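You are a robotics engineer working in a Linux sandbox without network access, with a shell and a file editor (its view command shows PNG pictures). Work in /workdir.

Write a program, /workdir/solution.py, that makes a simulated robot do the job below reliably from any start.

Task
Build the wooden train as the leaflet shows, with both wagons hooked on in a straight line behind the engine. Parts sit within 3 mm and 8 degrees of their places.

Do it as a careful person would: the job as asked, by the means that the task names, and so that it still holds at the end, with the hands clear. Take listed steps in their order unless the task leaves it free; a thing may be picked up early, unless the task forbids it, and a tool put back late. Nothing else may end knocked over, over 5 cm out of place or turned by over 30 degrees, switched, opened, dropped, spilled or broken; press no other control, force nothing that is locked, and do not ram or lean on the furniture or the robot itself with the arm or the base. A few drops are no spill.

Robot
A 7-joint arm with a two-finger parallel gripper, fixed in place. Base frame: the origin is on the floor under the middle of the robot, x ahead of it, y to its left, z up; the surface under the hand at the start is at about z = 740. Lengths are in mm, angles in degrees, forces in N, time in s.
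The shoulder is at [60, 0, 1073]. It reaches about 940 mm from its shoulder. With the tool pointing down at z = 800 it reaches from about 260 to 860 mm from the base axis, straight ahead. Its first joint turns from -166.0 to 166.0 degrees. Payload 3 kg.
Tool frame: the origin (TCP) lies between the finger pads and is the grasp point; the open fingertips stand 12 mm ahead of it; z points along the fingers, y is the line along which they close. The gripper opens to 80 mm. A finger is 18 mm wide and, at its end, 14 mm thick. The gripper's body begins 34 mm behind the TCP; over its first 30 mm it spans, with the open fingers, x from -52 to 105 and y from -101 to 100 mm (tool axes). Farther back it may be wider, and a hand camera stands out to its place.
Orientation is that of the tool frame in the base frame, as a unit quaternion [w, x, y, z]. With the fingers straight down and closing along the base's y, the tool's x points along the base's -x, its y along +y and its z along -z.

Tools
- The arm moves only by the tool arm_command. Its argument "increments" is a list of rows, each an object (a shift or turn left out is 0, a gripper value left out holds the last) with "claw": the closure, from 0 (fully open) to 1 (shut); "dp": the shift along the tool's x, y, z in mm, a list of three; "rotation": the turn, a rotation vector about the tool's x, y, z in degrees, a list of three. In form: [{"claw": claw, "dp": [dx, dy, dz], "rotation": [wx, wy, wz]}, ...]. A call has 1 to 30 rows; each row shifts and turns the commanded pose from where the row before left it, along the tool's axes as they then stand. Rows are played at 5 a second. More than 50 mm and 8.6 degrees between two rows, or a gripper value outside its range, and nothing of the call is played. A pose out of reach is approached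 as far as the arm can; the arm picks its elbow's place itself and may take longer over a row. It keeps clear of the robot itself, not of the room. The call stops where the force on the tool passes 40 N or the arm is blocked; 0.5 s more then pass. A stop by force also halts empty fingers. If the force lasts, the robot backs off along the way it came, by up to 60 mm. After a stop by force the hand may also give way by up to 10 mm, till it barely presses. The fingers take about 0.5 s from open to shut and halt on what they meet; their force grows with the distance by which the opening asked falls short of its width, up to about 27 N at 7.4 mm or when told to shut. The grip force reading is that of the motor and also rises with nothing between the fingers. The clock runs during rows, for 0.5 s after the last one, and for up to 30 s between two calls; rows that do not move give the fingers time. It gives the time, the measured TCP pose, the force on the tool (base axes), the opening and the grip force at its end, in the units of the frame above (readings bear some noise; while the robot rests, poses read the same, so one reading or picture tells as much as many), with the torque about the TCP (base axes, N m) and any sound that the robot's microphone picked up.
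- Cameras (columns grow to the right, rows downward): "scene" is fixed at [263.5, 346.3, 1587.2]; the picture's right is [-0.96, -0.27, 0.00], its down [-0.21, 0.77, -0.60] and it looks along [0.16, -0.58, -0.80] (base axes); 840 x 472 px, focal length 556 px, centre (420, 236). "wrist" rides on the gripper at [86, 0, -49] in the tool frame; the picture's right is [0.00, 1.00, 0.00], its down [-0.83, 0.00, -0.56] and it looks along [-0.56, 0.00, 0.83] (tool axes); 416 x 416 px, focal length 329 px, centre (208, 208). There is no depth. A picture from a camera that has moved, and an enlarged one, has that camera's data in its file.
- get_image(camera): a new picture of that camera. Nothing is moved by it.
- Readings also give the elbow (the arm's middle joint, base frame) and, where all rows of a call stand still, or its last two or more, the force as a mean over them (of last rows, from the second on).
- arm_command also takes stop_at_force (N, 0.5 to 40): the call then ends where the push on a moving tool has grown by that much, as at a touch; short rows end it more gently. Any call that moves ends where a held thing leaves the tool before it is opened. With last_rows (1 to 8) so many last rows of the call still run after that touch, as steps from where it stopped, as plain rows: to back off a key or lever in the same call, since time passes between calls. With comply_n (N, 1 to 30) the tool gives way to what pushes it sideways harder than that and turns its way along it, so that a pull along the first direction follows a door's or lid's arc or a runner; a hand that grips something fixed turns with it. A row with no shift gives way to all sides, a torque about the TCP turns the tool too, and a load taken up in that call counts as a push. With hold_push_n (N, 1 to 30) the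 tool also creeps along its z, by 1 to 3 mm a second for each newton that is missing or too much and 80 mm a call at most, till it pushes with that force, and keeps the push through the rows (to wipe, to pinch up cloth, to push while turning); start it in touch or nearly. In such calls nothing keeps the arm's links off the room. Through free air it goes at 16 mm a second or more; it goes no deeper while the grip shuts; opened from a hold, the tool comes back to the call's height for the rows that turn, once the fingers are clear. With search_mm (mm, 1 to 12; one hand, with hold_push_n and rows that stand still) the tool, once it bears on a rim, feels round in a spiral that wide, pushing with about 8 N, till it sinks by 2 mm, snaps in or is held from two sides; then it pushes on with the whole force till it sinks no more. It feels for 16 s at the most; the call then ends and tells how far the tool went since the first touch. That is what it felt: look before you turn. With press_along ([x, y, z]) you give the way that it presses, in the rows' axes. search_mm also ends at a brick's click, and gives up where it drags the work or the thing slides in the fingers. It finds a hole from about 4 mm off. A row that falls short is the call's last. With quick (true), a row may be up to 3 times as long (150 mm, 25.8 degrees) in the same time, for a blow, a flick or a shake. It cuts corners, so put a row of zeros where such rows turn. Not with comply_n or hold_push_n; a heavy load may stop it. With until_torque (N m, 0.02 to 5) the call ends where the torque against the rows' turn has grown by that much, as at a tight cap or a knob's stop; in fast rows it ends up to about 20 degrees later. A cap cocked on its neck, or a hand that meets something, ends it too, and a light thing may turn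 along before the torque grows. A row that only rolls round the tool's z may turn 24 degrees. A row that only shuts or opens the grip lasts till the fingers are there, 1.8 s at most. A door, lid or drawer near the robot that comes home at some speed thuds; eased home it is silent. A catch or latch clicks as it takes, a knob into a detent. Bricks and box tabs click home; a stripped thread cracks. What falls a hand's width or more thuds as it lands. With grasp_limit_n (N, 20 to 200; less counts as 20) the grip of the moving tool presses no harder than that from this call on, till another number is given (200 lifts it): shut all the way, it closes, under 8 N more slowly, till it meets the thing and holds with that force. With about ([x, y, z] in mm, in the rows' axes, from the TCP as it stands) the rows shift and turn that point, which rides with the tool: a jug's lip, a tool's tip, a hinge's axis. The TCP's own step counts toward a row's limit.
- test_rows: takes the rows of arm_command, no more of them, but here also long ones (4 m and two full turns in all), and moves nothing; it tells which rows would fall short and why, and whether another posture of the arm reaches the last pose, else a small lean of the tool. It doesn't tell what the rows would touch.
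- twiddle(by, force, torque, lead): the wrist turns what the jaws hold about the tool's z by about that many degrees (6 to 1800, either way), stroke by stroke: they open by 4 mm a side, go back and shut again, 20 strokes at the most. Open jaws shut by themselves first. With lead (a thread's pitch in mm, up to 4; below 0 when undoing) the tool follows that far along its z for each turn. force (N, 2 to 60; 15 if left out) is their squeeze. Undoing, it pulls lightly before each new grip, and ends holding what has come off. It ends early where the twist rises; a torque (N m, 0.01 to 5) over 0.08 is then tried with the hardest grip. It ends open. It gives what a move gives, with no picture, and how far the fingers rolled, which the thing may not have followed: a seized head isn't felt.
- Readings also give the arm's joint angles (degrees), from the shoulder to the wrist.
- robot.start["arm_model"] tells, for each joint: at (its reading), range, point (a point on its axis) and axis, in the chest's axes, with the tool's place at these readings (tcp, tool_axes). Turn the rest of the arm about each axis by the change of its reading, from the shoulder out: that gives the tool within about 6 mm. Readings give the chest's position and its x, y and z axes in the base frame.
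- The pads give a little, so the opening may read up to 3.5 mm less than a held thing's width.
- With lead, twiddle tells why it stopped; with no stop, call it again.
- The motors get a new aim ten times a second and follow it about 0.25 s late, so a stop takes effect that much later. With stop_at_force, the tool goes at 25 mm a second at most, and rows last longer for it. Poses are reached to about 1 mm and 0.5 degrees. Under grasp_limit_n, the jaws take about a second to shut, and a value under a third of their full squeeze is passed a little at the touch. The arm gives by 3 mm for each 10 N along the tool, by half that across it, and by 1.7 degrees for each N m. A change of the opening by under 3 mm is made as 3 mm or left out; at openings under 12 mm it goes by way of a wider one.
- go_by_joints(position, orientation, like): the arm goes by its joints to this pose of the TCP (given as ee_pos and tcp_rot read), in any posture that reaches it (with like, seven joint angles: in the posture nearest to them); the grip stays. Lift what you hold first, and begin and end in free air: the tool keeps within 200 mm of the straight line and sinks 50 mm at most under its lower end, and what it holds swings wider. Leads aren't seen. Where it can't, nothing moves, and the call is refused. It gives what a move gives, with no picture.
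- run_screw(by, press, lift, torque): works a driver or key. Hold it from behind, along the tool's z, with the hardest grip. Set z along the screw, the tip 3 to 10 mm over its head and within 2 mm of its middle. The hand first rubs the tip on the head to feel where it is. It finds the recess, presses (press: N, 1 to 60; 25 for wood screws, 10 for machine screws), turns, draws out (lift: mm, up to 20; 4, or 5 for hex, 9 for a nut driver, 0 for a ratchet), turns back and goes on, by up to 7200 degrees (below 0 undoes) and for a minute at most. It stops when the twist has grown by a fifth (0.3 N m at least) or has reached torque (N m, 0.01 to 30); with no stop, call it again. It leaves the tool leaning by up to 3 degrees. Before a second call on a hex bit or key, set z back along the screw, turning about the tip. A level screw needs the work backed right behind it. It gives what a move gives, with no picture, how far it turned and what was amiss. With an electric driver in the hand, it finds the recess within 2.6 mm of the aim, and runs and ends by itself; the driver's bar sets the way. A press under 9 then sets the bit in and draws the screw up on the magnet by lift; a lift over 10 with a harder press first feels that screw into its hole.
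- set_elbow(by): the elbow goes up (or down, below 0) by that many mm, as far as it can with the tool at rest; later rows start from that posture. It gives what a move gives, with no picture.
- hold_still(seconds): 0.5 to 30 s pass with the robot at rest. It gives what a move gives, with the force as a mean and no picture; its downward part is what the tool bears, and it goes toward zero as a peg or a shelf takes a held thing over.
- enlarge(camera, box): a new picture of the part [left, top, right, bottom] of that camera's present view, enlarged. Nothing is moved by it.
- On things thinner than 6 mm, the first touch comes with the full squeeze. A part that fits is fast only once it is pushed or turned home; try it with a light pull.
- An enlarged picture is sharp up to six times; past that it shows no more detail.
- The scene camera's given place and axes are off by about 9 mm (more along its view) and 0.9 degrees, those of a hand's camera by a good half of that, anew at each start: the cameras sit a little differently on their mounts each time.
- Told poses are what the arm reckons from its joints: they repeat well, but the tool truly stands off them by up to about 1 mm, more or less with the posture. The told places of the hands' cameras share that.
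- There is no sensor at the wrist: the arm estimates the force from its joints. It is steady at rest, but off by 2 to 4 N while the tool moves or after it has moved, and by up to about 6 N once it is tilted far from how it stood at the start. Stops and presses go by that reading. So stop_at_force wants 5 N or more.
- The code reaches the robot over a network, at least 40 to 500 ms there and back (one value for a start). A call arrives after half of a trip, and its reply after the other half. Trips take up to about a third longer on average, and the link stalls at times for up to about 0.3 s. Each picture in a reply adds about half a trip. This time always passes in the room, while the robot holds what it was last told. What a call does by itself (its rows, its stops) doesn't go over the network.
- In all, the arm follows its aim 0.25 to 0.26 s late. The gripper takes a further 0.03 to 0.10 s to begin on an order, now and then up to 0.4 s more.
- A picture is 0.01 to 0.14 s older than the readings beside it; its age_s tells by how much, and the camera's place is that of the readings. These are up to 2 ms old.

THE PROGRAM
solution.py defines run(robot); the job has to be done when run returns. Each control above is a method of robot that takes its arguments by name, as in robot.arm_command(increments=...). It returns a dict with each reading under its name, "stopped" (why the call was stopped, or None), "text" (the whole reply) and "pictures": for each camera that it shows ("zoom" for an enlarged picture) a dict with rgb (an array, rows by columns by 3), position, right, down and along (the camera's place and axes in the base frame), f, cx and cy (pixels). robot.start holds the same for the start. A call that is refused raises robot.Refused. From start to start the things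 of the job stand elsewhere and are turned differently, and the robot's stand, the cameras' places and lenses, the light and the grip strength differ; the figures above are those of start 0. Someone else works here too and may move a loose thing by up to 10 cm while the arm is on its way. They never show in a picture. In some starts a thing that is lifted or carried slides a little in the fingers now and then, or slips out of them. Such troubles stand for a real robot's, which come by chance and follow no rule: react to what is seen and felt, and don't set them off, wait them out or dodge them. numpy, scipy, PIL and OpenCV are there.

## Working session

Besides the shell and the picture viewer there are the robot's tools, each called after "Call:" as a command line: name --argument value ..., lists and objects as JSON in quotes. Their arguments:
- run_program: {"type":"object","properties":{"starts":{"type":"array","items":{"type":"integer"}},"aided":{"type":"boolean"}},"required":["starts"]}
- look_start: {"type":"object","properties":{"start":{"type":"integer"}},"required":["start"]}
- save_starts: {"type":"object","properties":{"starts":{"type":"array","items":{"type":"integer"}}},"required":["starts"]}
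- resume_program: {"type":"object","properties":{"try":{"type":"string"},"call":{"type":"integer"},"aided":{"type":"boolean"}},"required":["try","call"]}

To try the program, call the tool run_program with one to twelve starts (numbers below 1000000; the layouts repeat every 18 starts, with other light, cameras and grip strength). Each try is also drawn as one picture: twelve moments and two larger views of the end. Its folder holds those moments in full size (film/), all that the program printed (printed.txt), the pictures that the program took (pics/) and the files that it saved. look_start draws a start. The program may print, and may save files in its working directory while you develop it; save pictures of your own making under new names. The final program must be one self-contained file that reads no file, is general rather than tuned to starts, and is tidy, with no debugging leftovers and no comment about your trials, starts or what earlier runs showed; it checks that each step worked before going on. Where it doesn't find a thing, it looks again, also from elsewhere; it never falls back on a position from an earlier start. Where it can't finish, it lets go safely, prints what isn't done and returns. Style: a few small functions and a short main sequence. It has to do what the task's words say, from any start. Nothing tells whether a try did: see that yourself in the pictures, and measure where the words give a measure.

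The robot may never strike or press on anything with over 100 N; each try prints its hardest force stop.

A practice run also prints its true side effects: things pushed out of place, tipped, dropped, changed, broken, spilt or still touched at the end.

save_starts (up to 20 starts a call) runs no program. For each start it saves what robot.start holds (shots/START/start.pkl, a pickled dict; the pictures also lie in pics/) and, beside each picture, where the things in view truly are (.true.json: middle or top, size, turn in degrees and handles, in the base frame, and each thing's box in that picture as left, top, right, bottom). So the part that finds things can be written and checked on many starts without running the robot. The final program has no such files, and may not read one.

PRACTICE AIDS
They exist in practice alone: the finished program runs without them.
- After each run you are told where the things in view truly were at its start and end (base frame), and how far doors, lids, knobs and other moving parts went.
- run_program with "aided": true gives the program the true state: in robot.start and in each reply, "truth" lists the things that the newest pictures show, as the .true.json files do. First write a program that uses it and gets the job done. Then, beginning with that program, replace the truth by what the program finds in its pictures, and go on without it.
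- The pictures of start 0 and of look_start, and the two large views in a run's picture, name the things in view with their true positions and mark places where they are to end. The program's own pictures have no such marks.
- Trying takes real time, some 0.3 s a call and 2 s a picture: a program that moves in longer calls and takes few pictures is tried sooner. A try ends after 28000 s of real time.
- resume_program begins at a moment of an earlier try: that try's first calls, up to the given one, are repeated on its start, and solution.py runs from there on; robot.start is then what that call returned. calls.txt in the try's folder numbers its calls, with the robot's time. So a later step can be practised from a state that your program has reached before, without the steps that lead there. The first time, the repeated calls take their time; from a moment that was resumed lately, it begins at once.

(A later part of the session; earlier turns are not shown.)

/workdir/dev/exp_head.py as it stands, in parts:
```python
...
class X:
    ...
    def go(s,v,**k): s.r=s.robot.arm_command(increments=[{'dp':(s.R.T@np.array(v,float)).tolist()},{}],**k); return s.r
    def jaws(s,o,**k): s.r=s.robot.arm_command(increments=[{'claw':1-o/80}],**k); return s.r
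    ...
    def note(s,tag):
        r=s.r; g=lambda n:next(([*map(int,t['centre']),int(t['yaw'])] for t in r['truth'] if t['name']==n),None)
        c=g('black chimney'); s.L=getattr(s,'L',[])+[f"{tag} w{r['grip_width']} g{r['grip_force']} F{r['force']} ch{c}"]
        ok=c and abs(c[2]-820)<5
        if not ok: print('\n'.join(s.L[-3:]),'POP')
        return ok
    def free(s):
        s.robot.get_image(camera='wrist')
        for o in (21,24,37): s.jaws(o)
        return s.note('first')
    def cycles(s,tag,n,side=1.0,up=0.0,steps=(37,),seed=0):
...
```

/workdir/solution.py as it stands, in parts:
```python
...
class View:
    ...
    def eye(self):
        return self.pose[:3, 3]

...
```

```bash
cd /workdir && cat src/50_plan.py
```

```text
# ---------------------------------------------------------------- room and reach

Move = namedtuple('Move', 'cost thing grasp start goal')
NO_MOVE = Move(np.inf, None, None, None, None)


class Thing:
    """A part or vehicle; `load` lists (part, seat) of what it bears, `grasp` how it is held."""

    def __init__(self, name, kind, T=None):
        self.name, self.kind, self.shape, self.pose = name, kind, kind.shape, T
        self.load, self.grasp, self.loose = [], None, bool(kind.grips) and name != 'engine'

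    @property
    def body(self):
        return self.shape, self.pose

    def bear(self, load):
        self.load = load
        self.shape = self.kind.shape.joined([(part.shape, seat) for part, seat in load])


def cloud(bodies):
    return np.vstack([apply(T, shape.skin) for shape, T in bodies]).astype(np.float32)


def gaps(points, T, boxes, enough=25.0):
    """For boxes given in the frame T, the distance (up to `enough`) to the nearest point."""
    found = np.full(len(boxes), float(enough))
    for i, (low, high) in enumerate(boxes):
        middle, half = apply(T, (low + high) / 2), (high - low) / 2
        extent = np.abs(T[:3, :3]) @ (half + enough)
        near = points[points[:, 2] > middle[2] - extent[2]]
        near = near[np.abs(near[:, 0] - middle[0]) < extent[0]]
        near = near[np.abs(near[:, 1] - middle[1]) < extent[1]]
        found[i] = (np.abs((near - middle) @ T[:3, :3]) - half).max(1).min(initial=enough)
    return found


def lowest(T, boxes):
    """The height of the boxes' lowest corner."""
    return min(apply(T, boxes.mean(1))[:, 2] - np.ptp(boxes, axis=1) @ np.abs(T[2, :3]) / 2)


def bounds(shape, T=np.eye(4)):
    """The box round a shape at the pose T."""
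    corners = apply(T, np.vstack(shape.corners))
    return np.array([[corners.min(0), corners.max(0)]])


def raised(T, height):
    return shift(z=height) @ T


def around(points, T, reach=330):
    return points[norm(points[:, :2] - T[:2, 3], axis=1) < reach]


class Grasp:
    """A way to hold a thing: the tool's pose in the thing's frame, and the jaws' widths."""

    def __init__(self, tool, width, cost):
        self.tool, self.width, self.cost = tool, width, cost
        self.opening = min(width + 13, 80)
        self.boxes = hand_boxes(self.opening)

    def bother(self, T, points):
        """The cost of using the grasp on the thing at T, among these obstacles."""
        tool = T @ self.tool
        cost = max(strain(tool), strain(raised(tool, 60)))
        if np.isfinite(cost):
            room = gaps(points, tool, self.boxes, 12)
            free = room.min() > 2 and lowest(tool, self.boxes) > TABLE + 0.5
            cost += np.sum(100 / room - 100 / 12) if free else np.inf
        return cost


@lru_cache(maxsize=None)
def grasps(kind, shape):
    """Ways to hold an upright thing, the best first."""
    found = []
    for (point, azimuths, width, cost), tilt in product(kind.grips, TILTS):
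        for azimuth in azimuths[:1] if kind.turn == 0 else azimuths:
            grasp = Grasp(pose(point, (0, 0, azimuth)) @ spin(y=180 + tilt), width, cost + abs(tilt))
            lack = max(0, 2 - lowest(grasp.tool, grasp.boxes))
            grasp.tool = raised(grasp.tool, lack)
            if lack < 4 and gaps(shape.skin, grasp.tool, grasp.boxes, 2).min() > 1.5:
                found.append(grasp)
    return sorted(found, key=lambda grasp: grasp.cost)


def alike(kind, T):
    """The poses in which a thing looks as it does at T."""
    return [T @ spin(z=turn) for turn in range(0, 360, kind.turn or 15)]


def best_move(thing, goal, points):
    """The cheapest way to move a thing to a goal among obstacles; with no goal, to pick it up."""
    if thing.grasp:
        goals = alike(thing.kind, thing.pose if goal is None else goal)
        costs = [0 if goal is None else thing.grasp.bother(T, points) for T in goals]
        return Move(min(costs), thing, thing.grasp, thing.pose, goals[np.argmin(costs)])
    starts = alike(thing.kind, thing.pose) if thing.kind.turn == 0 else [thing.pose]
    here, best = around(points, thing.pose), NO_MOVE
    goals, there = (starts, None) if goal is None else (alike(thing.kind, goal), around(points, goal))
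    for grasp in grasps(thing.kind, thing.shape):
        if grasp.cost >= best.cost:
            break
        costs = np.array([[grasp.cost + grasp.bother(T, here)] for T in starts])
        if goal is not None and costs.min() < best.cost:
            first, last = ([hand_terms(T @ grasp.tool)[3] for T in Ts] for Ts in (starts, goals))
            costs = costs + [grasp.bother(T, there) for T in goals]
            costs += np.abs(np.subtract.outer(first, last)) / 60
        i, j = np.unravel_index(costs.argmin(), costs.shape)
        if costs[i, j] < best.cost:
            best = Move(costs[i, j], thing, grasp, starts[i], goals[j])
    return best


def route(start, end, points, boxes):
    """Poses from one place to another: up, round the base at the least clear height, and down."""
    a, b = hand_terms(start), hand_terms(end)
    ways = sorted(product((2000, 560, 430), range(0, 331, 30)), key=lambda w: w[1] + 6e4 / w[0])
    for room, (radius, rise) in product((15, 6), ways):
        z = max(a[2], b[2]) + rise
        corners = [hand_pose(t[0], min(t[1], limit), z, *t[3:])
                   for t, limit in ((a, 2000), (a, radius), (b, radius), (b, 2000))]
        level = [T for p, q in zip(corners, corners[1:]) if not np.allclose(p, q) for T in arc(p, q)]
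        if z < 1150 and all(np.isfinite(strain(T)) and gaps(points, T, boxes, room).min() >= room
                            for T in level):
            return ((line(start, corners[0]) if z > a[2] + 1 else []) + level
                    + (line(corners[-1], end) if z > b[2] + 1 else [])) or [end]
    raise Trouble('no clear way for the hand')


class Layout:
    """Where everything is, and what to move next."""

    def __init__(self):
        self.kinds, self.things, self.area, self.placed = catalogue(), [], None, {}
        self.missing = [Thing(name, kind) for name, kind in self.kinds.items()
                        for _ in range(max(1, [step[0] for step in STEPS].count(name)))]
        self.fixtures = [(Shape([('white', lathe([(105, 0), (105, 450)]))]), shift(60, 0, TABLE))]

    @property
    def todo(self):
        return [step for step in range(len(STEPS)) if step not in self.placed]

    def attach(self, step, thing, carrier, seat):
        """Note that a step is done."""
        self.placed[step], thing.loose, thing.pose = thing, False, carrier.pose @ seat
        if thing.kind.turn < 360:
            carrier.bear(carrier.load + [(thing, seat)])
            self.things.remove(thing)

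    def detach(self, thing, carrier):
        """Note that a part is not in its seat after all."""
        self.placed = {step: part for step, part in self.placed.items() if part is not thing}
        carrier.bear([entry for entry in carrier.load if entry[0] is not thing])
        thing.loose = True
        self.missing.append(thing)

    def named(self, name):
        return [thing for thing in self.things if thing.name == name]

    def lose(self, thing):
        self.things.remove(thing)
        self.missing.append(thing)

    def found(self, thing, T):
        thing.pose = T
        self.missing.remove(thing)
        self.things.append(thing)

    def bodies(self, *but):
        return self.fixtures + [t.body for t in self.things if t not in but and not t.grasp]

    def seat(self, step):
        """Where the part of a step belongs, as the train stands now."""
        _, carrier, place, _ = STEPS[step]
        if self.named(carrier)[0].loose:
            return self.seat([s[0] for s in STEPS].index(carrier)) @ shift(*place)
        return self.named(carrier)[0].pose @ shift(*place)

    def coming(self, until):
        """The bodies that the train gains before a step."""
        return [(self.kinds[STEPS[step][0]].shape, self.seat(step)) for step in self.todo if step < until]

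    def next_move(self):
        """The move that does the next step, or one that makes room for it; and which it is."""
        step, loose = self.todo[0], [thing for thing in self.things if thing.loose]
        goal, now, new = self.seat(step), self.bodies(*loose), self.coming(step + 1)
        parts = sorted(self.named(STEPS[step][0]),
                       key=lambda t: (not t.grasp, norm(t.pose[:2, 3] - goal[:2, 3])))
        for thing in loose:
            if thing is parts[0] or norm(thing.pose[:2, 3] - goal[:2, 3]) > 250:
                continue
            before, after = (best_move(thing, None, cloud(b)).cost for b in (now, now + new))
            covered = gaps(cloud([thing.body]), goal, bounds(new[0][0]))[0] < 12
            if covered or after > max(40, before + 20):
                return self.parking(thing), False
        move = best_move(parts[0], goal, cloud(self.bodies(parts[0])))
        if move.cost > 50:
            other = self.hindrance(parts[0], goal, move.cost - 30)
            if other or np.isinf(move.cost):
                return self.parking(other or parts[0]), False
        return move, True

    def hindrance(self, thing, goal, limit):
        """A loose thing without which a move would cost less than the limit."""
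        others = [t for t in self.things if t.loose and t is not thing]
        move = best_move(thing, goal, cloud(self.bodies(thing, *others)))
        if move.cost >= limit:
            return None
        bother = [sum(move.grasp.bother(T, cloud([other.body])) for T in (move.start, move.goal))
                  for other in others]
        return others[np.argmax(bother)] if others else None

    def spots(self, thing):
        """Free places on the table, away from the train and within easy reach, the best first."""
        low, high = self.area.min_bound, self.area.max_bound
        grid = np.array(list(product(*(np.arange(a, b, 15) for a, b in zip(low, high)))))
        inside = (grid @ self.area.equations[:, :2].T + self.area.equations[:, 2]).max(1)
        size = norm(thing.shape.skin[:, :2], axis=1).max()
        others, train = (cKDTree(cloud(b)[::3, :2]).query(grid)[0] - size
                         for b in (self.bodies(thing), self.coming(len(STEPS))))
        radius, way = norm(grid - SHOULDER[:2], axis=1), norm(grid - thing.pose[:2, 3], axis=1)
        cost = (np.maximum(0, 60 - others) + np.maximum(0, 90 - train) / 2 + way / 20
                + np.maximum(0, np.abs(radius - 500) - 140) / 2)
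        cost[(inside > -size) | (others < 15) | (train < 25)] = np.inf
        while np.isfinite(cost.min()):
            best = grid[cost.argmin()]
            cost[norm(grid - best, axis=1) < 40] = np.inf
            yield best

    def parking(self, thing, depth=0):
        """A move to a free place from which the thing can later go to its seat."""
        points = cloud(self.bodies(thing))
        if best_move(thing, None, points).cost > 90 and depth < 3:
            other = self.hindrance(thing, None, best_move(thing, None, points).cost - 40)
            if other:
                return self.parking(other, depth + 1)
        step = max(i for i, s in enumerate(STEPS) if s[0] == thing.name)
        later = cloud(self.bodies(*[t for t in self.things if t.loose]) + self.coming(step))
        best, least = NO_MOVE, np.inf
        for rank, spot in zip(range(8), self.spots(thing)):
            for turn in (0, 90, 45, -45) if thing.kind.turn else (0,):
                goal = pose((*spot, TABLE), (0, 0, heading(self.seat(step)) + turn))
                move = best_move(thing, goal, points)
                if move.cost + 8 * rank < least:
                    onward = best_move(Thing(thing.name, thing.kind, goal), self.seat(step), later)
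                    if move.cost + 8 * rank + onward.cost < least:
                        best, least = move, move.cost + 8 * rank + onward.cost
        if best is NO_MOVE:
            raise Trouble(f'no way to move the {thing.name}')
        return best
```

```bash
cd /workdir && cat src/60_eyes.py src/70_job.py dev/tail.py
```

```text
# ---------------------------------------------------------------- keeping track of things

class Hand:
    """The arm with its camera and what it holds, moving among the things of a layout."""

    def __init__(self, robot):
        self.arm, self.layout = Arm(robot), Layout()
        self.sample = robot.start['pictures']['wrist']
        self.mount = inv(self.arm.tool) @ View(self.sample).told
        self.correction, self.tint, self.held, self.anchor = np.eye(4), None, None, None
        overview = View(robot.start['pictures']['scene'])
        self.middle = polar(overview.ground(overview.centre))[0]

    @property
    def hold(self):
        """The held thing's pose in the tool frame."""
        return inv(self.held.grasp.tool)

    def view(self, picture, width):
        view = View(picture, self.correction, tint=self.tint)
        view.tool = view.told @ inv(self.mount)
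        view.cover = [(fingers(round(width)), view.tool)]
        if self.held:
            self.measure_hold(view)
            view.cover.append(self.held.body)
        return view

    def look(self):
        return self.view(self.arm.picture(), self.arm.width)

    def take(self, thing, grasp):
        """Shut the fingers on a thing."""
        self.arm.jaws(0)
        if abs(self.arm.width - grasp.width) > 6:
            self.arm.jaws(grasp.opening)
            raise Trouble(f'the fingers missed the {thing.name}')
        self.held, self.anchor = thing, inv(self.arm.tool) @ thing.pose
        self.anchor[1, 3] = inv(grasp.tool)[1, 3]
        thing.grasp = Grasp(inv(self.anchor), grasp.width, 0)

    def measure_hold(self, view):
        """Measure how the held thing sits in the fingers: as it was taken, unless it has slid."""
        held, blockers = self.held, self.layout.bodies()
        if self.arm.width < held.grasp.width - 6:
            raise Trouble(f'the {held.name} has left the fingers')
        held.pose = view.tool @ self.hold
        shown, bare = (visible_edges(*held.body, view, bodies)[1] for bodies in (blockers, []))
        if shown < 0.6 * bare:
            return
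        axes = spin(z=heading(spin(z=-90) @ view.tool @ spin(z=90)))

        def attempt(x, z, turn, spread):
            start = shift(*axes[:3, :3] @ (x, 0, z)) @ view.tool @ spin(y=turn) @ self.anchor
            T, support, _ = fit(held.shape, start, [view], blockers, spread, axes,
                                (4, 3, 2, 1.5, 1, 0.7, 0.7))
            return support - 0.002 * (abs(x) + abs(z) + abs(turn)), T

        support, T = attempt(0, 0, 0, (0.1, 1, 0.5, 0.3, 0.3, 1))
        if support < 0.7 or max(differ(view.tool @ self.anchor, T)) > 2:
            slid, there = max((attempt(*start, (0.3, 1, 3, 0.5, 4, 1)) for start in
                               product((0, 6, -6), (0, -6, -12), (0, 10, -10))), key=lambda a: a[0])
            if slid > support + 0.08 or max(differ(view.tool @ self.anchor, T)) > 2:
                support, T, self.anchor = slid, there, inv(view.tool) @ there
        if support < 0.5:
            raise Trouble(f'the {held.name} is not in the fingers as it was')
        held.pose, held.grasp = T, Grasp(inv(T) @ view.tool, held.grasp.width, 0)

    def let_go(self):
        self.arm.jaws(self.held.grasp.opening)
        self.held.grasp = self.held = None

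    def boxes(self):
        """The hand and what it holds."""
        boxes = hand_boxes(max(self.arm.width, self.arm.opening))
        return np.vstack([boxes, bounds(self.held.shape, self.hold)]) if self.held else boxes

    def fits(self, T, room):
        clear = gaps(cloud(self.layout.bodies()), T, self.boxes(), room).min() >= room
        return clear and np.isfinite(strain(T))

    def check(self, stopped):
        if stopped:
            raise Trouble(f'the arm stopped: {stopped}')

    def travel(self, T):
        way = route(self.arm.aim, T, cloud(self.layout.bodies()), self.boxes())
        self.check(self.arm.follow(way, rest=1))
        if self.arm.adrift or abs(self.arm.reply['joint angles'][2]) > 25:
            self.check(self.arm.jump(T))

    def close_in(self, T):
        """Go to a pose near by: straight if that is free, else across first and then down."""
        start, level = self.arm.aim, raised(T, self.arm.aim[2, 3] - T[2, 3])
        direct = line(start, T, 25)
        free = level[2, 3] < T[2, 3] + 30 or all(self.fits(step, 5) for step in direct[:-2])
        self.check(self.arm.follow(direct if free else line(start, level) + line(level, T, 25), rest=1))

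    def rise(self, height):
        """Go straight up till the hand and what it holds are that high above the table."""
        lack = TABLE + height - lowest(self.arm.aim, self.boxes())
        while lack > 5 and np.isinf(strain(raised(self.arm.aim, lack))):
            lack -= 5
        if lack > 5:
            self.check(self.arm.move(raised(self.arm.aim, lack), 20))

    def viewpoint(self, point, distance, roll, lean):
        """The tool pose from which the camera looks at a point, leaning about the fingers' line."""
        T = hand_pose(*polar(point), point[2], roll) @ spin(y=lean)
        return T @ shift(*-apply(self.mount, (0, 0, distance)))

    def sight(self, thing, T):
        """The share of a thing's edges that the camera would see with the tool at T."""
        view = View(self.sample)
        view.pose, view.cover = T @ self.mount @ self.correction, [(fingers(round(self.arm.width)), T)]
        view.cover += [(self.held.shape, T @ self.hold)] if self.held else []
        return visible_edges(*thing.body, view, self.layout.bodies(thing))[1]

    def vantage(self, thing, T):
        """A free tool pose not far over T from which a thing shows well."""
        forward, toward = (unit(v * (1, 1, 0)) for v in (-T[:3, 0], thing.pose[:3, 3] - T[:3, 3]))
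        offsets = [35 * forward, 0 * forward, 70 * forward] + [d * toward for d in (60, 110, 160)]
        stands = [raised(shift(*offset) @ T, rise) for rise in (65, 110) for offset in offsets]
        merits = [min(self.sight(thing, stand), 0.6) - differ(stand, T)[0] / 1500 - 0.002 * i
                  if self.fits(stand, 15) else -9 for i, stand in enumerate(stands)]
        return stands[np.argmax(merits)]

    def look_at(self, point, count, stands):
        """Views of a point from the first few of the stands (roll, lean, distance) that are free."""
        views = []
        for roll, lean, distance in stands:
            T = self.viewpoint(point, distance, roll, lean)
            if len(views) < count and lowest(T, self.boxes()) > TABLE + 100 and self.fits(T, 25):
                self.travel(T)
                views.append(self.look())
        return views

    def locate(self, thing, views):
        """Measure where a thing on the table stands, near to where it was."""
        blockers, best = self.layout.bodies(thing), (0.0, None)
        free = open_pixels(views[-1], blockers)
        for turn in (0, 180) if thing.loose and thing.kind.turn == 360 else (0,):
            T, support, _ = fit(thing.shape, levelled(thing.pose @ spin(z=turn)), views, blockers,
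                                (3, 3, 0.5, 0.1, 0.1, 3), reaches=(5, 4, 2.5, 1.5, 1, 0.7))
            match = overlap(thing.kind.colour, thing.shape, T, views[-1], free)[0]
            if support > 0.5 and match > 0.45 and support + match > best[0]:
                best = support + match, T
        if best[1] is None:
            raise Trouble(f'the {thing.name} is not where it was')
        thing.pose = best[1]

    def check_load(self, carrier, view):
        """See that the parts on a vehicle sit in their seats, as far as the view shows them."""
        for part, seat in carrier.load:
            others = [(p.shape, carrier.pose @ s) for p, s in carrier.load if p is not part]
            others += self.layout.bodies(carrier) + [(carrier.kind.shape, carrier.pose)]
            T, support, share = fit(part.shape, carrier.pose @ seat, [view], others,
                                    (0.3, 0.3, 1, 0.5, 0.5, 1), reaches=(3, 2, 1.2, 1))
            if share > 0.4 and (support < 0.45 or differ(T, carrier.pose @ seat)[0] > 3):
                self.layout.detach(part, carrier)
                raise Trouble(f'the {part.name} is not in its seat')

    def sweep(self, span):
        """Pictures of the table from high up, in two arcs round the base."""
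        side, pictures = (1 if polar(self.arm.aim[:3, 3])[0] < self.middle else -1), []
        for radius, lean, step, way in ((400, -30, 25, side), (620, -14, 15, -side)):
            for azimuth in np.linspace(-span, span, 1 + round(2 * span / step)):
                T = hand_pose(self.middle + way * azimuth, radius, 1060, 0, lean)
                if self.arm.aim[2, 3] < 1000:
                    self.travel(T)
                else:
                    self.check(self.arm.jump(T))
                pictures.append((self.arm.picture(), self.arm.width))
        if self.tint is None:
            self.tint = commonest_tint([picture for picture, _ in pictures])
        return [self.view(*entry) for entry in pictures]

    def calibrate(self, engine, survey):
        """Look at the engine from all sides to learn where the camera truly sits on the hand."""
        views = self.look_at(apply(engine.pose, (0, 0, 40)), 5, (
            (-80, 0, 200), (-20, 25, 260), (40, 0, 160), (100, -15, 220), (170, 15, 200),
            (0, -10, 170), (70, 25, 200), (-60, 20, 170)))
        poses = []
        for view in views:
            rough = guesses(engine, np.eye(4), view, open_pixels(view, self.layout.fixtures))
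            T = min(rough, key=lambda T: sum(differ(T, engine.pose)))
            poses.append(fit(engine.shape, T, [view], [], (5, 5, 3, 1, 1, 4), reaches=(7, 5, 4, 3, 2))[0])
        T, correction, _ = reconcile(engine.shape, poses, views)
        engine.pose, self.correction = calibrate(engine.shape, T, correction, views, self.layout.fixtures)
        for view in survey:
            view.pose = view.told @ self.correction
        return views

    def search(self, things, views):
        """Look in the views for things that are missing."""
        for thing in list(things):
            found = find(thing, views, self.layout.bodies())
            if found and found[0][0] > 0.55:
                self.layout.found(thing, found[0][1])

    def survey(self):
        """Find the leaflet and every part."""
        layout, views = self.layout, self.sweep(45)
        stand, _ = find_leaflet(leaflet(), views)
        layout.fixtures.append((leaflet(), stand))
        self.search(layout.missing[:1], views)
        views += self.calibrate(layout.things[0], views)
        layout.fixtures[-1] = leaflet(), find_leaflet(leaflet(), views)[0]
        self.search(layout.missing, views)
        corners = apply(stand, [(0, -210, 0), (0, 210, 0)])
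        layout.area = ConvexHull(np.vstack([cloud([t.body for t in layout.things]), corners])[:, :2])

    def review(self, point):
        """Look round a point, and then farther afield, till every part is accounted for."""
        layout, views = self.layout, []
        for span in (0, 45, 70):
            views += self.sweep(span) if span else self.look_at(point, 3, (
                (0, 15, 340), (70, 20, 340), (-70, 20, 340), (0, 0, 340), (140, 30, 340)))
            for thing in [t for t in layout.things if t is not self.held]:
                blockers = layout.bodies(thing)
                frees = [open_pixels(view, blockers) for view in views]
                score, shown = likeness(thing.kind.colour, *thing.body, views, frees, blockers)
                if shown > 0.5 and score < 0.55:
                    layout.lose(thing)
            self.search(layout.missing, views)
            if not any(thing.kind.grips for thing in layout.missing):
                return
        raise Trouble(f'cannot find: {", ".join(thing.name for thing in layout.missing)}')


# ---------------------------------------------------------------- the job

def approach(hand, mark, place):
    """Bring the tool to place(), which follows the mark as it is measured in each new picture."""
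    views = []
    for _ in range(4):
        views.append(hand.look())
        if mark and hand.sight(mark, hand.arm.tool) > 0.25:
            before = mark.pose
            hand.locate(mark, views[:1] + views[1:][-1:])
            if max(differ(before, mark.pose)) > 8:
                raise Trouble(f'the {mark.name} has moved')
        distance, angle = differ(hand.arm.aim, place())
        if distance < 2 and angle < 1.5:
            break
        hand.close_in(place())
    return place()


def descend(arm, above, depth):
    """Go straight down from a pose close by; True if the tool stopped at a touch."""
    return bool(arm.follow([above] + line(above, raised(above, -depth), 4), stop_at_force=7))


def pick(hand, move):
    arm, thing, grasp = hand.arm, move.thing, move.grasp
    thing.pose = move.start
    over = thing.shape.skin[:, 2].max() - grasp.tool[2, 3] + 22
    arm.jaws(grasp.opening)
    hand.travel(raised(thing.pose @ grasp.tool, over + 55))
    if descend(arm, approach(hand, thing, lambda: raised(thing.pose @ grasp.tool, over)), over):
        raise Trouble(f'the fingers met something on their way down to the {thing.name}')
    hand.take(thing, grasp)
    hand.check(arm.move(raised(arm.aim, 45), 20, rest=1))
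    hand.look()


def lower(hand, mark, goal, entry, press):
    """Put the held thing down at goal(), from `entry` above it; True if it got there."""
    above = approach(hand, mark, lambda: raised(goal(), entry + 6) @ inv(hand.hold))
    descend(hand.arm, above, entry + 6 + press)
    hand.look()
    return hand.held.pose[2, 3] - goal()[2, 3] < 2.5


def release(hand, rise):
    hand.let_go()
    hand.check(hand.arm.move(raised(hand.arm.aim, rise), 25, rest=1))


def park(hand, goal):
    thing = hand.held
    hand.travel(raised(goal, 40) @ inv(hand.hold))
    if not lower(hand, None, lambda: goal, 4, 3):
        raise Trouble(f'the {thing.name} met something on its way down to the table')
    release(hand, 80)
    hand.locate(thing, [hand.look()])


def mount(hand, goal):
    layout, thing, step = hand.layout, hand.held, hand.layout.todo[0]
    _, name, place, entry = STEPS[step]
    carrier = layout.named(name)[0]
    seat = inv(carrier.pose) @ goal
    overhangs = thing.kind.turn < 360 and abs(place[0]) > 50
    hand.travel(hand.vantage(carrier, raised(goal, entry + 6) @ inv(hand.hold)))
    for _ in range(3):
        if lower(hand, carrier, lambda: carrier.pose @ seat, entry, 0.5 if overhangs else 4):
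            break
        gap = hand.held.pose[2, 3] - goal[2, 3]
        hand.check(hand.arm.move(raised(hand.arm.aim, entry + 25 - gap), 10, rest=1))
    else:
        raise Trouble(f'the {thing.name} does not go into its seat')
    layout.attach(step, thing, carrier, seat)
    release(hand, entry + 55)
    view = hand.look()
    hand.locate(thing if thing.kind.turn == 360 else carrier, [view])
    hand.check_load(carrier, view)


def advance(hand):
    """Put the next part on the train, or move one that is in the way."""
    move, final = hand.layout.next_move()
    if hand.held and move.thing is not hand.held:
        move, final = hand.layout.parking(hand.held), False
    if not hand.held:
        pick(hand, move)
    (mount if final else park)(hand, move.goal)


def recover(hand):
    """Get clear after a trouble, and see where things are now."""
    place, held = np.r_[hand.arm.tool[:2, 3], TABLE], hand.held
    hand.rise(110)
    if held and hand.arm.width < held.grasp.width - 6:
        hand.layout.lose(held)
        hand.let_go()
    if not hand.held:
        hand.arm.jaws(80)
    hand.review(place)


def run(robot):
    hand = Hand(robot)
    hand.survey()
    setbacks, sure = 0, not hand.layout.missing
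    while hand.layout.todo and setbacks < 5:
        try:
            if not sure:
                recover(hand)
            sure = True
            advance(hand)
        except Trouble:
            setbacks, sure = setbacks + 1, False
    hand.rise(150)


# ======== dev tail
import pickle as _pk, time as _tm, traceback as _tb, sys as _sys
_LOG=open('log.txt','w'); _H=[None]; _N=[0]; _CALLS=[0]; _STORE=[]
def _log(*a):
    h=_H[0]; _LOG.write(f"[{_CALLS[0]} t{h.arm.reply['t'] if h else 0:.0f}] "+' '.join(str(x) for x in a)+'\n'); _LOG.flush()
def _f(T,d=1): return np.round(twist(T),d).tolist()
def _wrap(owner,name,after=None,before=None):
    g=globals(); old=getattr(owner,name) if owner else g[name]
    def new(*a,**k):
        c=before(*a,**k) if before else None
        r=old(*a,**k)
        if after: after(r,c,*a,**k)
        return r
    setattr(owner,name,new) if owner else g.__setitem__(name,new)
class _Rob:
    def __init__(s,r): s.r=r; s.start=r.start; s.Refused=r.Refused; s.truth=None
    def __getattr__(s,n):
        f=getattr(s.r,n)
        def g(**k):
            _CALLS[0]+=1; r=f(**k)
            if 'truth' in r: s.truth=r['truth']
            if r.get('stopped') and 'as was asked' not in r['stopped']: _log('STOPPED',n,r['stopped'],r.get('force'),r.get('grip_width'))
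            for l in r['text'].split('\n'):
                if 'sound' in l or 'heard' in l: _log('SOUND',l)
            return r
        return g
_fits=[]; _ovs=[]
_wrap(None,'fit',lambda r,c,*a,**k:_fits.append(r))
_wrap(None,'overlap',lambda r,c,*a,**k:_ovs.append(r[0]))
_wrap(None,'find',lambda r,c,t,vs,*a,**k:_log('  find',t.name,len(vs),[(round(float(s),2),*np.round(T[:3,3]).astype(int).tolist(),round(heading(T))) for s,T in r[:3]]))
_wrap(Layout,'lose',lambda r,c,l,t:_log('  LOST',t.name))
def _looked(v,c,h,*a):
    _N[0]+=1
    _STORE.append(dict(n=_N[0],call=_CALLS[0],rgb=cv2.imencode('.png',np.asarray(a[0]['rgb']))[1],cam={k:x for k,x in a[0].items() if k!='rgb'},width=a[1],done=len(h.layout.placed),
        things=[(t.name,t.pose,[(p.name,s) for p,s in t.load]) for t in h.layout.things],held=h.held and h.held.name,hold=h.hold if h.held else None,missing=[t.name for t in h.layout.missing],D=h.correction,tint=h.tint,mount=h.mount,fix=[T for _,T in h.layout.fixtures],truth=h.arm.robot.truth))
_wrap(Hand,'view',None,lambda h,*a:_looked(None,None,h,*a))
_wrap(Hand,'view',lambda v,c,h,*a:setattr(v,'n',_N[0]))
_wrap(Hand,'measure_hold',lambda r,c,h,v:_log(f'  hold v{_N[0]}',_f(inv(h.anchor)@h.hold),'SLID '+str(_f(inv(c)@h.anchor)) if c is not h.anchor else '',f'sup {max(f[1] for f in _fits):.2f}/{_fits[0][1]:.2f} n {len(_fits)} sh {_fits[0][2]:.2f} w {h.arm.width}' if _fits else 'hidden'),lambda h,v:(_fits.clear(),h.anchor)[1])
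_wrap(Hand,'locate',lambda r,c,h,t,vs:_log(f'  locate {t.name} v{[v.n for v in vs]}',_f(inv(c)@t.pose),'sup',[round(float(f[1]),2) for f in _fits],'ov',[round(float(o),2) for o in _ovs],f'sh {_fits[0][2]:.2f}'),lambda h,t,vs:(_fits.clear(),_ovs.clear(),t.pose)[2])
_wrap(Hand,'calibrate',lambda r,c,h,*a:_log('calibrated',len(r),_f(h.correction,2)))
_wrap(Hand,'survey',lambda r,c,h,*a:_log('surveyed',[(t.name,*np.round(t.pose[:2,3]).astype(int).tolist()) for t in h.layout.things]))
_wrap(Layout,'next_move',lambda r,c,l:_log('MOVE',l.todo[0],r[0].thing.name,'seat' if r[1] else 'PARK',f'cost {r[0].cost:.0f}','grip',np.round(r[0].grasp.tool[:3,3]).tolist(),r[0].grasp.width,'from',hand_terms(r[0].start@r[0].grasp.tool).round().tolist(),'to',hand_terms(r[0].goal@r[0].grasp.tool).round().tolist()))
_wrap(Arm,'move',lambda r,c,arm,T,*a,**k:_log('  move',_f(inv(c)@T),'err',_f(inv(T)@arm.tool),'F',arm.reply['force'],k.get('stop_at_force','')),lambda arm,*a,**k:arm.aim)
_wrap(None,'descend',lambda r,c,arm,T,d:_log('  descend',round(d,1),'TOUCH' if r else '','fix',_f(inv(c)@T),'err',_f(inv(raised(T,-d))@arm.tool),'F',arm.reply['force']),lambda arm,*a:arm.aim)
_wrap(None,'lower',lambda r,c,h,m,g,*a:_log('  lowered',r,h.held.name,_f(inv(g())@h.held.pose)))
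_wrap(Hand,'check_load',lambda r,c,h,t,v:_log('  load',[(p.name[:6],round(differ(f[0],t.pose@s)[0],1),round(float(f[1]),2),round(f[2],2)) for (p,s),f in zip(t.load,_fits)]),lambda *a:_fits.clear())
_wrap(Hand,'close_in',lambda r,c,h,T:_log('  close',_f(inv(c)@T),'err',_f(inv(T)@h.arm.tool)),lambda h,T:h.arm.aim)
_wrap(Arm,'jaws',lambda r,c,arm,o:_log('  jaws',o,arm.width,arm.reply['grip_force']))
_wrap(Hand,'travel',lambda r,c,h,T:_log('  travel',hand_terms(T).round().tolist(),'err',_f(inv(T)@h.arm.tool),'j',h.arm.reply['joint angles']))
_wrap(Hand,'__init__',lambda r,c,h,*a:_H.__setitem__(0,h))
_TR=[]
_wrap(Trouble,'__init__',lambda r,c,e,*a:(_TR.append(f'{len(_H[0].layout.placed)}:'+a[0][:50]),_log('TROUBLE',*a,f'v{_N[0]}',[round(float(f[1]),2) for f in _fits[-2:]],np.round(_ovs[-2:],2).tolist())))
_run=run
def run(robot):
    t=_tm.time(); c=_tm.process_time()
    try: _run(_Rob(robot))
    except Exception: _log(_tb.format_exc()); print('CRASH',_tb.format_exc()[-300:])
    _log('END',len(_H[0].layout.placed),f'real {_tm.time()-t:.0f} cpu {_tm.process_time()-c:.0f}'); print('done',len(_H[0].layout.placed),f'real {_tm.time()-t:.0f} cpu {_tm.process_time()-c:.0f}',_TR[:8])
    _pk.dump(_STORE,open('views.pkl','wb'))
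```

```bash
cd /workdir && cat dev/exp_head.py && sed -n 100,150p runs/016_start9/calls.txt | cut -c1-200 && ls runs | tail -30
```

```text
import numpy as np
from scipy.spatial.transform import Rotation
class X:
    def __init__(s,robot):
        s.robot=robot; r=robot.arm_command(increments=[{}]); w,x,y,z=r['tcp_rot']; s.R=Rotation.from_quat([x,y,z,w]).as_matrix(); s.r=r
    def go(s,v,**k): s.r=s.robot.arm_command(increments=[{'dp':(s.R.T@np.array(v,float)).tolist()},{}],**k); return s.r
    def jaws(s,o,**k): s.r=s.robot.arm_command(increments=[{'claw':1-o/80}],**k); return s.r
    def where(s,tag):
        T=s.robot.get_image(camera='wrist')['truth']; r=s.r
        c=[[int(x) for x in t['centre']] for n in ('black chimney','yellow steam dome') for t in T if t['name']==n]
        ok=len(c)==2 and abs(c[0][2]-820)<6 and abs(c[1][2]-813)<3
        print(tag,r['ee_pos'],r['grip_width'],r['grip_force'],c,'' if ok else 'POP'); return ok
    def note(s,tag):
        r=s.r; g=lambda n:next(([*map(int,t['centre']),int(t['yaw'])] for t in r['truth'] if t['name']==n),None)
        c=g('black chimney'); s.L=getattr(s,'L',[])+[f"{tag} w{r['grip_width']} g{r['grip_force']} F{r['force']} ch{c}"]
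        ok=c and abs(c[2]-820)<5
        if not ok: print('\n'.join(s.L[-3:]),'POP')
        return ok
    def free(s):
        s.robot.get_image(camera='wrist')
        for o in (21,24,37): s.jaws(o)
        return s.note('first')
    def cycles(s,tag,n,side=1.0,up=0.0,steps=(37,),seed=0):
        rng=np.random.default_rng(seed)
        for i in range(n):
            s.jaws(0); s.note('shut'); w=s.r['grip_width']; v=np.r_[rng.uniform(-side,side,2),rng.uniform(0,up)]
            if side or up: s.go(v); s.note(v.round(1))
            for o in steps: s.jaws(o)
            if not s.note(f'{tag} {i}'): return False
            if side or up: s.go(-v)
        print(tag,n,'fine, width',w); return True
    def fixed(s,tag,n,fwd,lat,up=0,steps=(37,)):
        a=np.radians(68); v=np.r_[fwd*np.array([np.cos(a),np.sin(a)])+lat*np.array([np.sin(a),-np.cos(a)]),up]
        for i in range(n):
            v[:2]*=-1
            s.jaws(0); s.note('shut'); p=np.array(s.r['ee_pos']); s.go(v); s.note(f"{v.round(1)} moved {(s.r['ee_pos']-p).round(1)}")
            for o in steps: s.jaws(o)
            if not s.note(f'{tag} {i}'): return False
            if up: s.go((0,0,-up))
        print(tag,n,'fine'); return True
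100 179.1 s get_image
101 183.0 s arm_command
102 183.3 s get_image
103 185.4 s arm_command
104 185.7 s get_image
105 188.7 s arm_command
106 189.1 s get_image
107 190.7 s arm_command
108 192.5 s arm_command
109 192.8 s get_image
110 194.8 s arm_command
111 198.0 s arm_command
112 199.4 s go_by_joints
113 199.7 s get_image
114 201.8 s arm_command
115 202.1 s get_image
116 203.5 s arm_command
117 203.8 s get_image
118 207.1 s arm_command
119 208.4 s arm_command
120 210.2 s arm_command
121 210.5 s get_image
122 215.2 s arm_command
123 215.5 s get_image
124 217.9 s arm_command
125 218.2 s get_image
126 221.8 s arm_command
127 222.1 s get_image
128 224.2 s arm_command
129 226.0 s arm_command
130 226.3 s get_image
131 228.0 s arm_command
132 232.4 s arm_command
133 233.6 s go_by_joints
134 233.9 s get_image
135 237.9 s arm_command
136 238.3 s get_image
137 244.3 s arm_command
138 244.6 s get_image
139 250.8 s arm_command
140 251.1 s get_image
141 252.7 s go_by_joints
142 253.0 s get_image
143 254.8 s go_by_joints
144 255.1 s get_image
145 257.1 s go_by_joints
146 257.4 s get_image
147 259.2 s go_by_joints
148 259.5 s get_image
149 261.7 s go_by_joints
150 262.0 s get_image
008_start11
008_start12
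008_start2
008_start3
008_start4
008_start5
008_start6
008_start7
008_start9
009_start9
010_start9
011_start9
012_start1
012_start9
013_start1
014_start1
015_start1
016_start1
016_start2
016_start3
016_start9
017_start9
018_start9
019_start9
020_start9
021_start9
022_start9
023_start9
024_start9
025_start9
```

```bash
cd /workdir && cat dev/exp_head.py - > solution.py <<'E'
def run(robot):
    x=X(robot); rng=np.random.default_rng(0)
    robot.get_image(camera='wrist')
    g=lambda:next(([*map(int,t['centre'])] for t in x.r['truth'] if t['name']=='black chimney'),None)
    print(x.r['ee_pos'],x.r['grip_width'])
    L=[]
    for i in range(25):
        x.jaws(37); c=g(); L.append(c)
        if i and (c is None or np.abs(np.subtract(c,L[0])).max()>5): print('POP',i,L[-3:]); break
        x.jaws(0)
        v=np.r_[rng.uniform(-.7,.7,2),0]
    else: print('fine',L[0],L[-1])
E
```

```text
(no output)
```

Call:
resume_program --try "runs/016_start9" --call 119 --aided true

```text
start 9: the program ran to its end; ended at 271 s after 52 calls; force stops 0; side effects: ft chimney is still touched; picture: runs/026_start9/film.png
truly, at the start (base frame, mm): toy engine middle [665.0, -37.0, 787.0], turned -112.0 degrees; red boiler block middle [449.0, 18.0, 760.0], turned -151.0 degrees; black chimney middle [830.0, -59.0, 762.0], turned -171.0 degrees; yellow steam dome middle [610.0, 115.0, 757.0], turned -82.0 degrees; yellow cab block middle [790.0, -115.0, 762.0], turned -77.0 degrees; black cab roof middle [519.0, -88.0, 748.0], turned -85.0 degrees; goods wagon middle [685.0, -471.0, 788.0], turned -92.0 degrees; orange long block middle [478.0, -389.0, 751.0], turned -2.0 degrees; white round block middle [675.0, -193.0, 751.0], turned 177.0 degrees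; teal long block middle [784.0, 23.0, 751.0], turned 150.0 degrees; yellow round block middle [515.0, -487.0, 751.0], turned 140.0 degrees; green plank middle [508.0, 123.0, 746.0], turned 19.0 degrees; milk wagon middle [601.0, -513.0, 767.0], turned -96.0 degrees; toy milk churn middle [774.0, -172.0, 763.0], turned -71.0 degrees; toy milk churn middle [442.0, -180.0, 763.0], turned -147.0 degrees; toy milk churn middle [425.0, -481.0, 763.0], turned 5.0 degrees
truly, at the end (base frame, mm): toy engine middle [667.0, -35.0, 787.0], turned -112.0 degrees; red boiler block middle [680.0, -3.0, 790.0], turned -112.0 degrees; black chimney middle [829.0, -58.0, 763.0], turned -174.0 degrees; yellow steam dome middle [672.0, -19.0, 813.0], turned -96.0 degrees; yellow cab block middle [659.0, -56.0, 792.0], turned -112.0 degrees; black cab roof middle [658.0, -57.0, 821.0], turned -112.0 degrees; goods wagon middle [685.0, -471.0, 788.0], turned -92.0 degrees; orange long block middle [478.0, -389.0, 751.0], turned -2.0 degrees; white round block middle [675.0, -193.0, 751.0], turned 177.0 degrees; teal long block middle [784.0, 23.0, 751.0], turned 150.0 degrees; yellow round block middle [515.0, -487.0, 751.0], turned 140.0 degrees; green plank middle [508.0, 123.0, 746.0], turned 19.0 degrees; milk wagon middle [601.0, -513.0, 767.0], turned -96.0 degrees; toy milk churn middle [774.0, -172.0, 763.0], turned -71.0 degrees; toy milk churn middle [442.0, -180.0, 763.0], turned -147.0 degrees; toy milk churn middle [425.0, -481.0, 763.0], turned 5.0 degrees
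[831.0, -58.0, 776.4] 23.8
fine [830, -59, 763] [829, -59, 763]
```

```bash
cd /workdir && cat >> dev/exp_head.py <<'E'
    def turn(s,rv,about=(0,0,0)):
        n=int(np.abs(rv).max()/8)+1
        s.r=s.robot.arm_command(increments=[{'rotation':(np.array(rv,float)/n).tolist()}]*n+[{}],about=list(about))
        s.R=s.R@Rotation.from_rotvec(rv,degrees=True).as_matrix()
E
cat dev/exp_head.py - > solution.py <<'E'
def run(robot):
    x=X(robot)
    if not x.free(): return
    print(x.r['ee_pos'])
    x.jaws(45); x.go((0,0,12)); x.turn((0,0,90)); print(x.r['ee_pos'],x.r['joint angles'])
    if not x.cycles('along',20): return
    x.turn((0,0,-90))
    if not x.cycles('high across',20): return
E
```

```text
(no output)
```

Call:
resume_program --try "runs/016_start9" --call 127 --aided true

```text
start 9: the program ran to its end; ended at 292 s after 55 calls; force stops 0; side effects: none; picture: runs/027_start9/film.png
truly, at the start (base frame, mm): toy engine middle [665.0, -37.0, 787.0], turned -112.0 degrees; red boiler block middle [449.0, 18.0, 760.0], turned -151.0 degrees; black chimney middle [830.0, -59.0, 762.0], turned -171.0 degrees; yellow steam dome middle [610.0, 115.0, 757.0], turned -82.0 degrees; yellow cab block middle [790.0, -115.0, 762.0], turned -77.0 degrees; black cab roof middle [519.0, -88.0, 748.0], turned -85.0 degrees; goods wagon middle [685.0, -471.0, 788.0], turned -92.0 degrees; orange long block middle [478.0, -389.0, 751.0], turned -2.0 degrees; white round block middle [675.0, -193.0, 751.0], turned 177.0 degrees; teal long block middle [784.0, 23.0, 751.0], turned 150.0 degrees; yellow round block middle [515.0, -487.0, 751.0], turned 140.0 degrees; green plank middle [508.0, 123.0, 746.0], turned 19.0 degrees; milk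 wagon middle [601.0, -513.0, 767.0], turned -96.0 degrees; toy milk churn middle [774.0, -172.0, 763.0], turned -71.0 degrees; toy milk churn middle [442.0, -180.0, 763.0], turned -147.0 degrees; toy milk churn middle [425.0, -481.0, 763.0], turned 5.0 degrees
truly, at the end (base frame, mm): toy engine middle [665.0, -38.0, 787.0], turned -112.0 degrees; red boiler block middle [677.0, -7.0, 790.0], turned -112.0 degrees; black chimney middle [493.0, -40.0, 780.0], turned -167.0 degrees; yellow steam dome middle [622.0, 6.0, 751.0], turned -110.0 degrees; yellow cab block middle [658.0, -58.0, 792.0], turned -112.0 degrees; black cab roof middle [657.0, -58.0, 821.0], turned -112.0 degrees; goods wagon middle [685.0, -471.0, 788.0], turned -92.0 degrees; orange long block middle [478.0, -389.0, 751.0], turned -2.0 degrees; white round block middle [675.0, -193.0, 751.0], turned 177.0 degrees; teal long block middle [784.0, 23.0, 751.0], turned 150.0 degrees; yellow round block middle [515.0, -487.0, 751.0], turned 140.0 degrees; green plank middle [508.0, 123.0, 746.0], turned 19.0 degrees; milk wagon middle [601.0, -513.0, 767.0], turned -96.0 degrees; toy milk churn middle [774.0, -172.0, 763.0], turned -71.0 degrees; toy milk churn middle [442.0, -180.0, 763.0], turned -147.0 degrees; toy milk churn middle [425.0, -481.0, 763.0], turned 5.0 degrees
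[685.9, 11.9, 832.4]
[686.2, 11.4, 844.7] [6.8, 31.5, -6.3, 109.8, 7.5, 39.5, 17.6]
shut w22.4 g39.9 F[0.3, 4.0, -0.1] ch[688, 11, 819, -125]
[0.4 0.1 0. ] w22.4 g39.6 F[0.2, 4.0, -0.1] ch[688, 11, 819, -125]
along 11 w37.3 g0.0 F[0.4, 3.6, -0.5] ch[583, -9, 785, 53] POP
```

```bash
cd /workdir && cat dev/exp_head.py - > solution.py <<'E'
def run(robot):
    x=X(robot)
    if not x.free(): return
    y=x.R[:,1]; x.jaws(32); out=[]
    x.go(-3.5*y)
    for i in range(30):
        x.go((7 if i%2==0 else -7)*y)
        if not x.note(f'rock {i}'): break
        out.append(x.L[-1].split('ch')[-1])
    print(i,out[:6])
E
```

```text
(no output)
```

Call:
resume_program --try "runs/016_start9" --call 127 --aided true

```text
start 9: the program ran to its end; ended at 267 s after 37 calls; force stops 0; side effects: none; picture: runs/028_start9/film.png
truly, at the start (base frame, mm): toy engine middle [665.0, -37.0, 787.0], turned -112.0 degrees; red boiler block middle [449.0, 18.0, 760.0], turned -151.0 degrees; black chimney middle [830.0, -59.0, 762.0], turned -171.0 degrees; yellow steam dome middle [610.0, 115.0, 757.0], turned -82.0 degrees; yellow cab block middle [790.0, -115.0, 762.0], turned -77.0 degrees; black cab roof middle [519.0, -88.0, 748.0], turned -85.0 degrees; goods wagon middle [685.0, -471.0, 788.0], turned -92.0 degrees; orange long block middle [478.0, -389.0, 751.0], turned -2.0 degrees; white round block middle [675.0, -193.0, 751.0], turned 177.0 degrees; teal long block middle [784.0, 23.0, 751.0], turned 150.0 degrees; yellow round block middle [515.0, -487.0, 751.0], turned 140.0 degrees; green plank middle [508.0, 123.0, 746.0], turned 19.0 degrees; milk wagon middle [601.0, -513.0, 767.0], turned -96.0 degrees; toy milk churn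 middle [774.0, -172.0, 763.0], turned -71.0 degrees; toy milk churn middle [442.0, -180.0, 763.0], turned -147.0 degrees; toy milk churn middle [425.0, -481.0, 763.0], turned 5.0 degrees
truly, at the end (base frame, mm): toy engine middle [667.0, -35.0, 787.0], turned -112.0 degrees; red boiler block middle [680.0, -3.0, 790.0], turned -112.0 degrees; black chimney middle [688.0, 11.0, 818.0], turned -118.0 degrees; yellow steam dome middle [672.0, -19.0, 813.0], turned -96.0 degrees; yellow cab block middle [659.0, -56.0, 792.0], turned -112.0 degrees; black cab roof middle [658.0, -57.0, 821.0], turned -112.0 degrees; goods wagon middle [685.0, -471.0, 788.0], turned -92.0 degrees; orange long block middle [478.0, -389.0, 751.0], turned -2.0 degrees; white round block middle [675.0, -193.0, 751.0], turned 177.0 degrees; teal long block middle [784.0, 23.0, 751.0], turned 150.0 degrees; yellow round block middle [515.0, -487.0, 751.0], turned 140.0 degrees; green plank middle [508.0, 123.0, 746.0], turned 19.0 degrees; milk wagon middle [601.0, -513.0, 767.0], turned -96.0 degrees; toy milk churn middle [774.0, -172.0, 763.0], turned -71.0 degrees; toy milk churn middle [442.0, -180.0, 763.0], turned -147.0 degrees; toy milk churn middle [425.0, -481.0, 763.0], turned 5.0 degrees
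29 ['[686, 11, 818, -117]', '[688, 11, 818, -117]', '[686, 11, 818, -117]', '[688, 11, 818, -117]', '[686, 12, 818, -117]', '[688, 11, 818, -117]']
```

```bash
cd /workdir && ls runs/028_start9/pics | tail -3 && python3 -c "
from PIL import Image
import glob
f=sorted(glob.glob('runs/028_start9/pics/*wrist.png'))[-1]
Image.open(f).resize((832,832),Image.LANCZOS).save('dev/a.png')"
```

```text
156_wrist.png
158_wrist.json
158_wrist.png
```

View /workdir/dev/a.png

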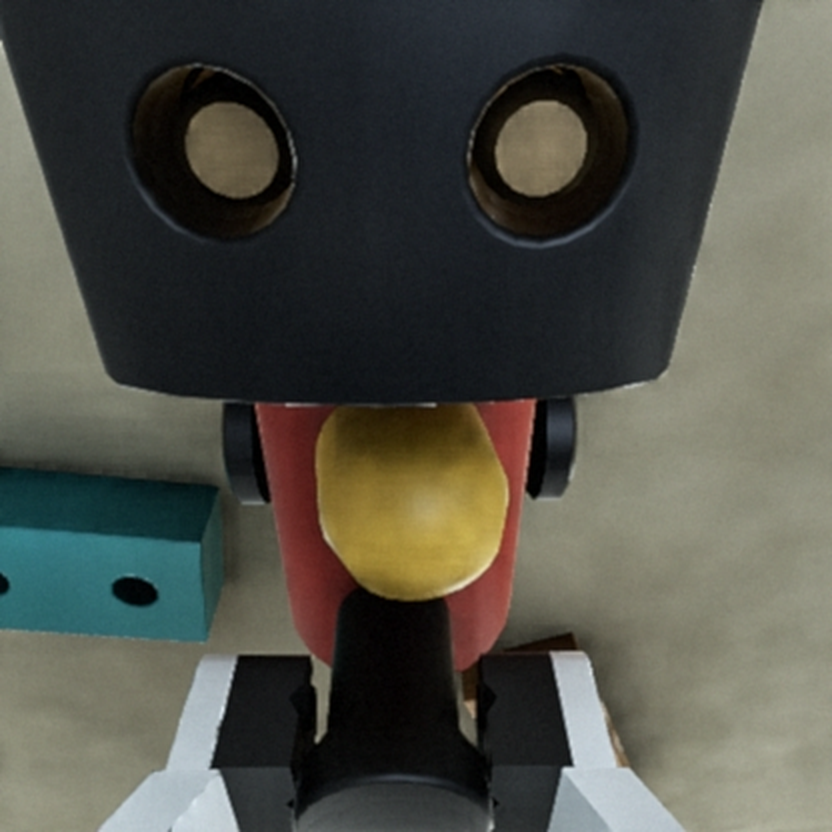

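```bash
cd /workdir && cat >> dev/exp_head.py <<'E'
    def pic(s):
        import cv2
        return cv2.cvtColor(np.asarray(s.robot.get_image(camera='wrist')['pictures']['wrist']['rgb']),cv2.COLOR_RGB2GRAY).astype(np.float32)
    def dshift(s,a,b):
        import cv2
        M=np.eye(2,3,dtype=np.float32); g=lambda i:cv2.GaussianBlur(i[10:200,40:380],(0,0),1.5)
        try: M=cv2.findTransformECC(g(a),g(b),M,cv2.MOTION_TRANSLATION)[1]
        except Exception: return None
        return (M[:,2]/6.3).astype(float).round(2).tolist()
E
cat dev/exp_head.py - > solution.py <<'E'
def run(robot):
    x=X(robot)
    if not x.free(): return
    y=x.R[:,1]; lat=np.array([0.93,-0.37,0]); p0=np.array(x.r['ee_pos'])
    x.go(1.3*lat)
    for off in range(4):
        out=[]
        for i in range(10):
            a=x.pic(); x.jaws(0); x.note('shut'); b=x.pic(); out.append(x.dshift(a,b))
            x.jaws(37)
            if not x.note(f'{off} {i}'): print(((x.r['ee_pos']-p0)@lat).round(2),out); return
        print(((x.r['ee_pos']-p0)@lat).round(2),out[:2],out[-1])
        if off>0: x.go(0.5*lat)
E
```

```text
(no output)
```

Call:
resume_program --try "runs/016_start9" --call 127 --aided true

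```text
start 9: the program ran to its end; ended at 370 s after 169 calls; force stops 0; side effects: none; picture: runs/029_start9/film.png
truly, at the start (base frame, mm): toy engine middle [665.0, -37.0, 787.0], turned -112.0 degrees; red boiler block middle [449.0, 18.0, 760.0], turned -151.0 degrees; black chimney middle [830.0, -59.0, 762.0], turned -171.0 degrees; yellow steam dome middle [610.0, 115.0, 757.0], turned -82.0 degrees; yellow cab block middle [790.0, -115.0, 762.0], turned -77.0 degrees; black cab roof middle [519.0, -88.0, 748.0], turned -85.0 degrees; goods wagon middle [685.0, -471.0, 788.0], turned -92.0 degrees; orange long block middle [478.0, -389.0, 751.0], turned -2.0 degrees; white round block middle [675.0, -193.0, 751.0], turned 177.0 degrees; teal long block middle [784.0, 23.0, 751.0], turned 150.0 degrees; yellow round block middle [515.0, -487.0, 751.0], turned 140.0 degrees; green plank middle [508.0, 123.0, 746.0], turned 19.0 degrees; milk wagon middle [601.0, -513.0, 767.0], turned -96.0 degrees; toy milk churn middle [774.0, -172.0, 763.0], turned -71.0 degrees; toy milk churn middle [442.0, -180.0, 763.0], turned -147.0 degrees; toy milk churn middle [425.0, -481.0, 763.0], turned 5.0 degrees
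truly, at the end (base frame, mm): toy engine middle [666.0, -36.0, 787.0], turned -112.0 degrees; red boiler block middle [678.0, -5.0, 790.0], turned -113.0 degrees; black chimney middle [687.0, 10.0, 818.0], turned -128.0 degrees; yellow steam dome middle [779.0, -21.0, 751.0], turned 40.0 degrees; yellow cab block middle [658.0, -57.0, 792.0], turned -112.0 degrees; black cab roof middle [658.0, -57.0, 821.0], turned -112.0 degrees; goods wagon middle [685.0, -471.0, 788.0], turned -92.0 degrees; orange long block middle [478.0, -389.0, 751.0], turned -2.0 degrees; white round block middle [675.0, -193.0, 751.0], turned 177.0 degrees; teal long block middle [784.0, 23.0, 751.0], turned 150.0 degrees; yellow round block middle [515.0, -487.0, 751.0], turned 140.0 degrees; green plank middle [508.0, 123.0, 746.0], turned 19.0 degrees; milk wagon middle [601.0, -513.0, 767.0], turned -96.0 degrees; toy milk churn middle [774.0, -172.0, 763.0], turned -71.0 degrees; toy milk churn middle [442.0, -180.0, 763.0], turned -147.0 degrees; toy milk churn middle [425.0, -481.0, 763.0], turned 5.0 degrees
1.12 [[0.03, -0.17], [0.1, -0.38]] [-0.03, -0.01]
1.28 [[0.02, 0.0], [0.0, -0.01]] [0.05, -0.17]
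1.32 [[-0.01, -0.03], [-0.0, -0.01]] [-0.05, -0.0]
2.12 [[0.02, -0.07], [0.03, 0.14]] [0.04, -0.06]
```

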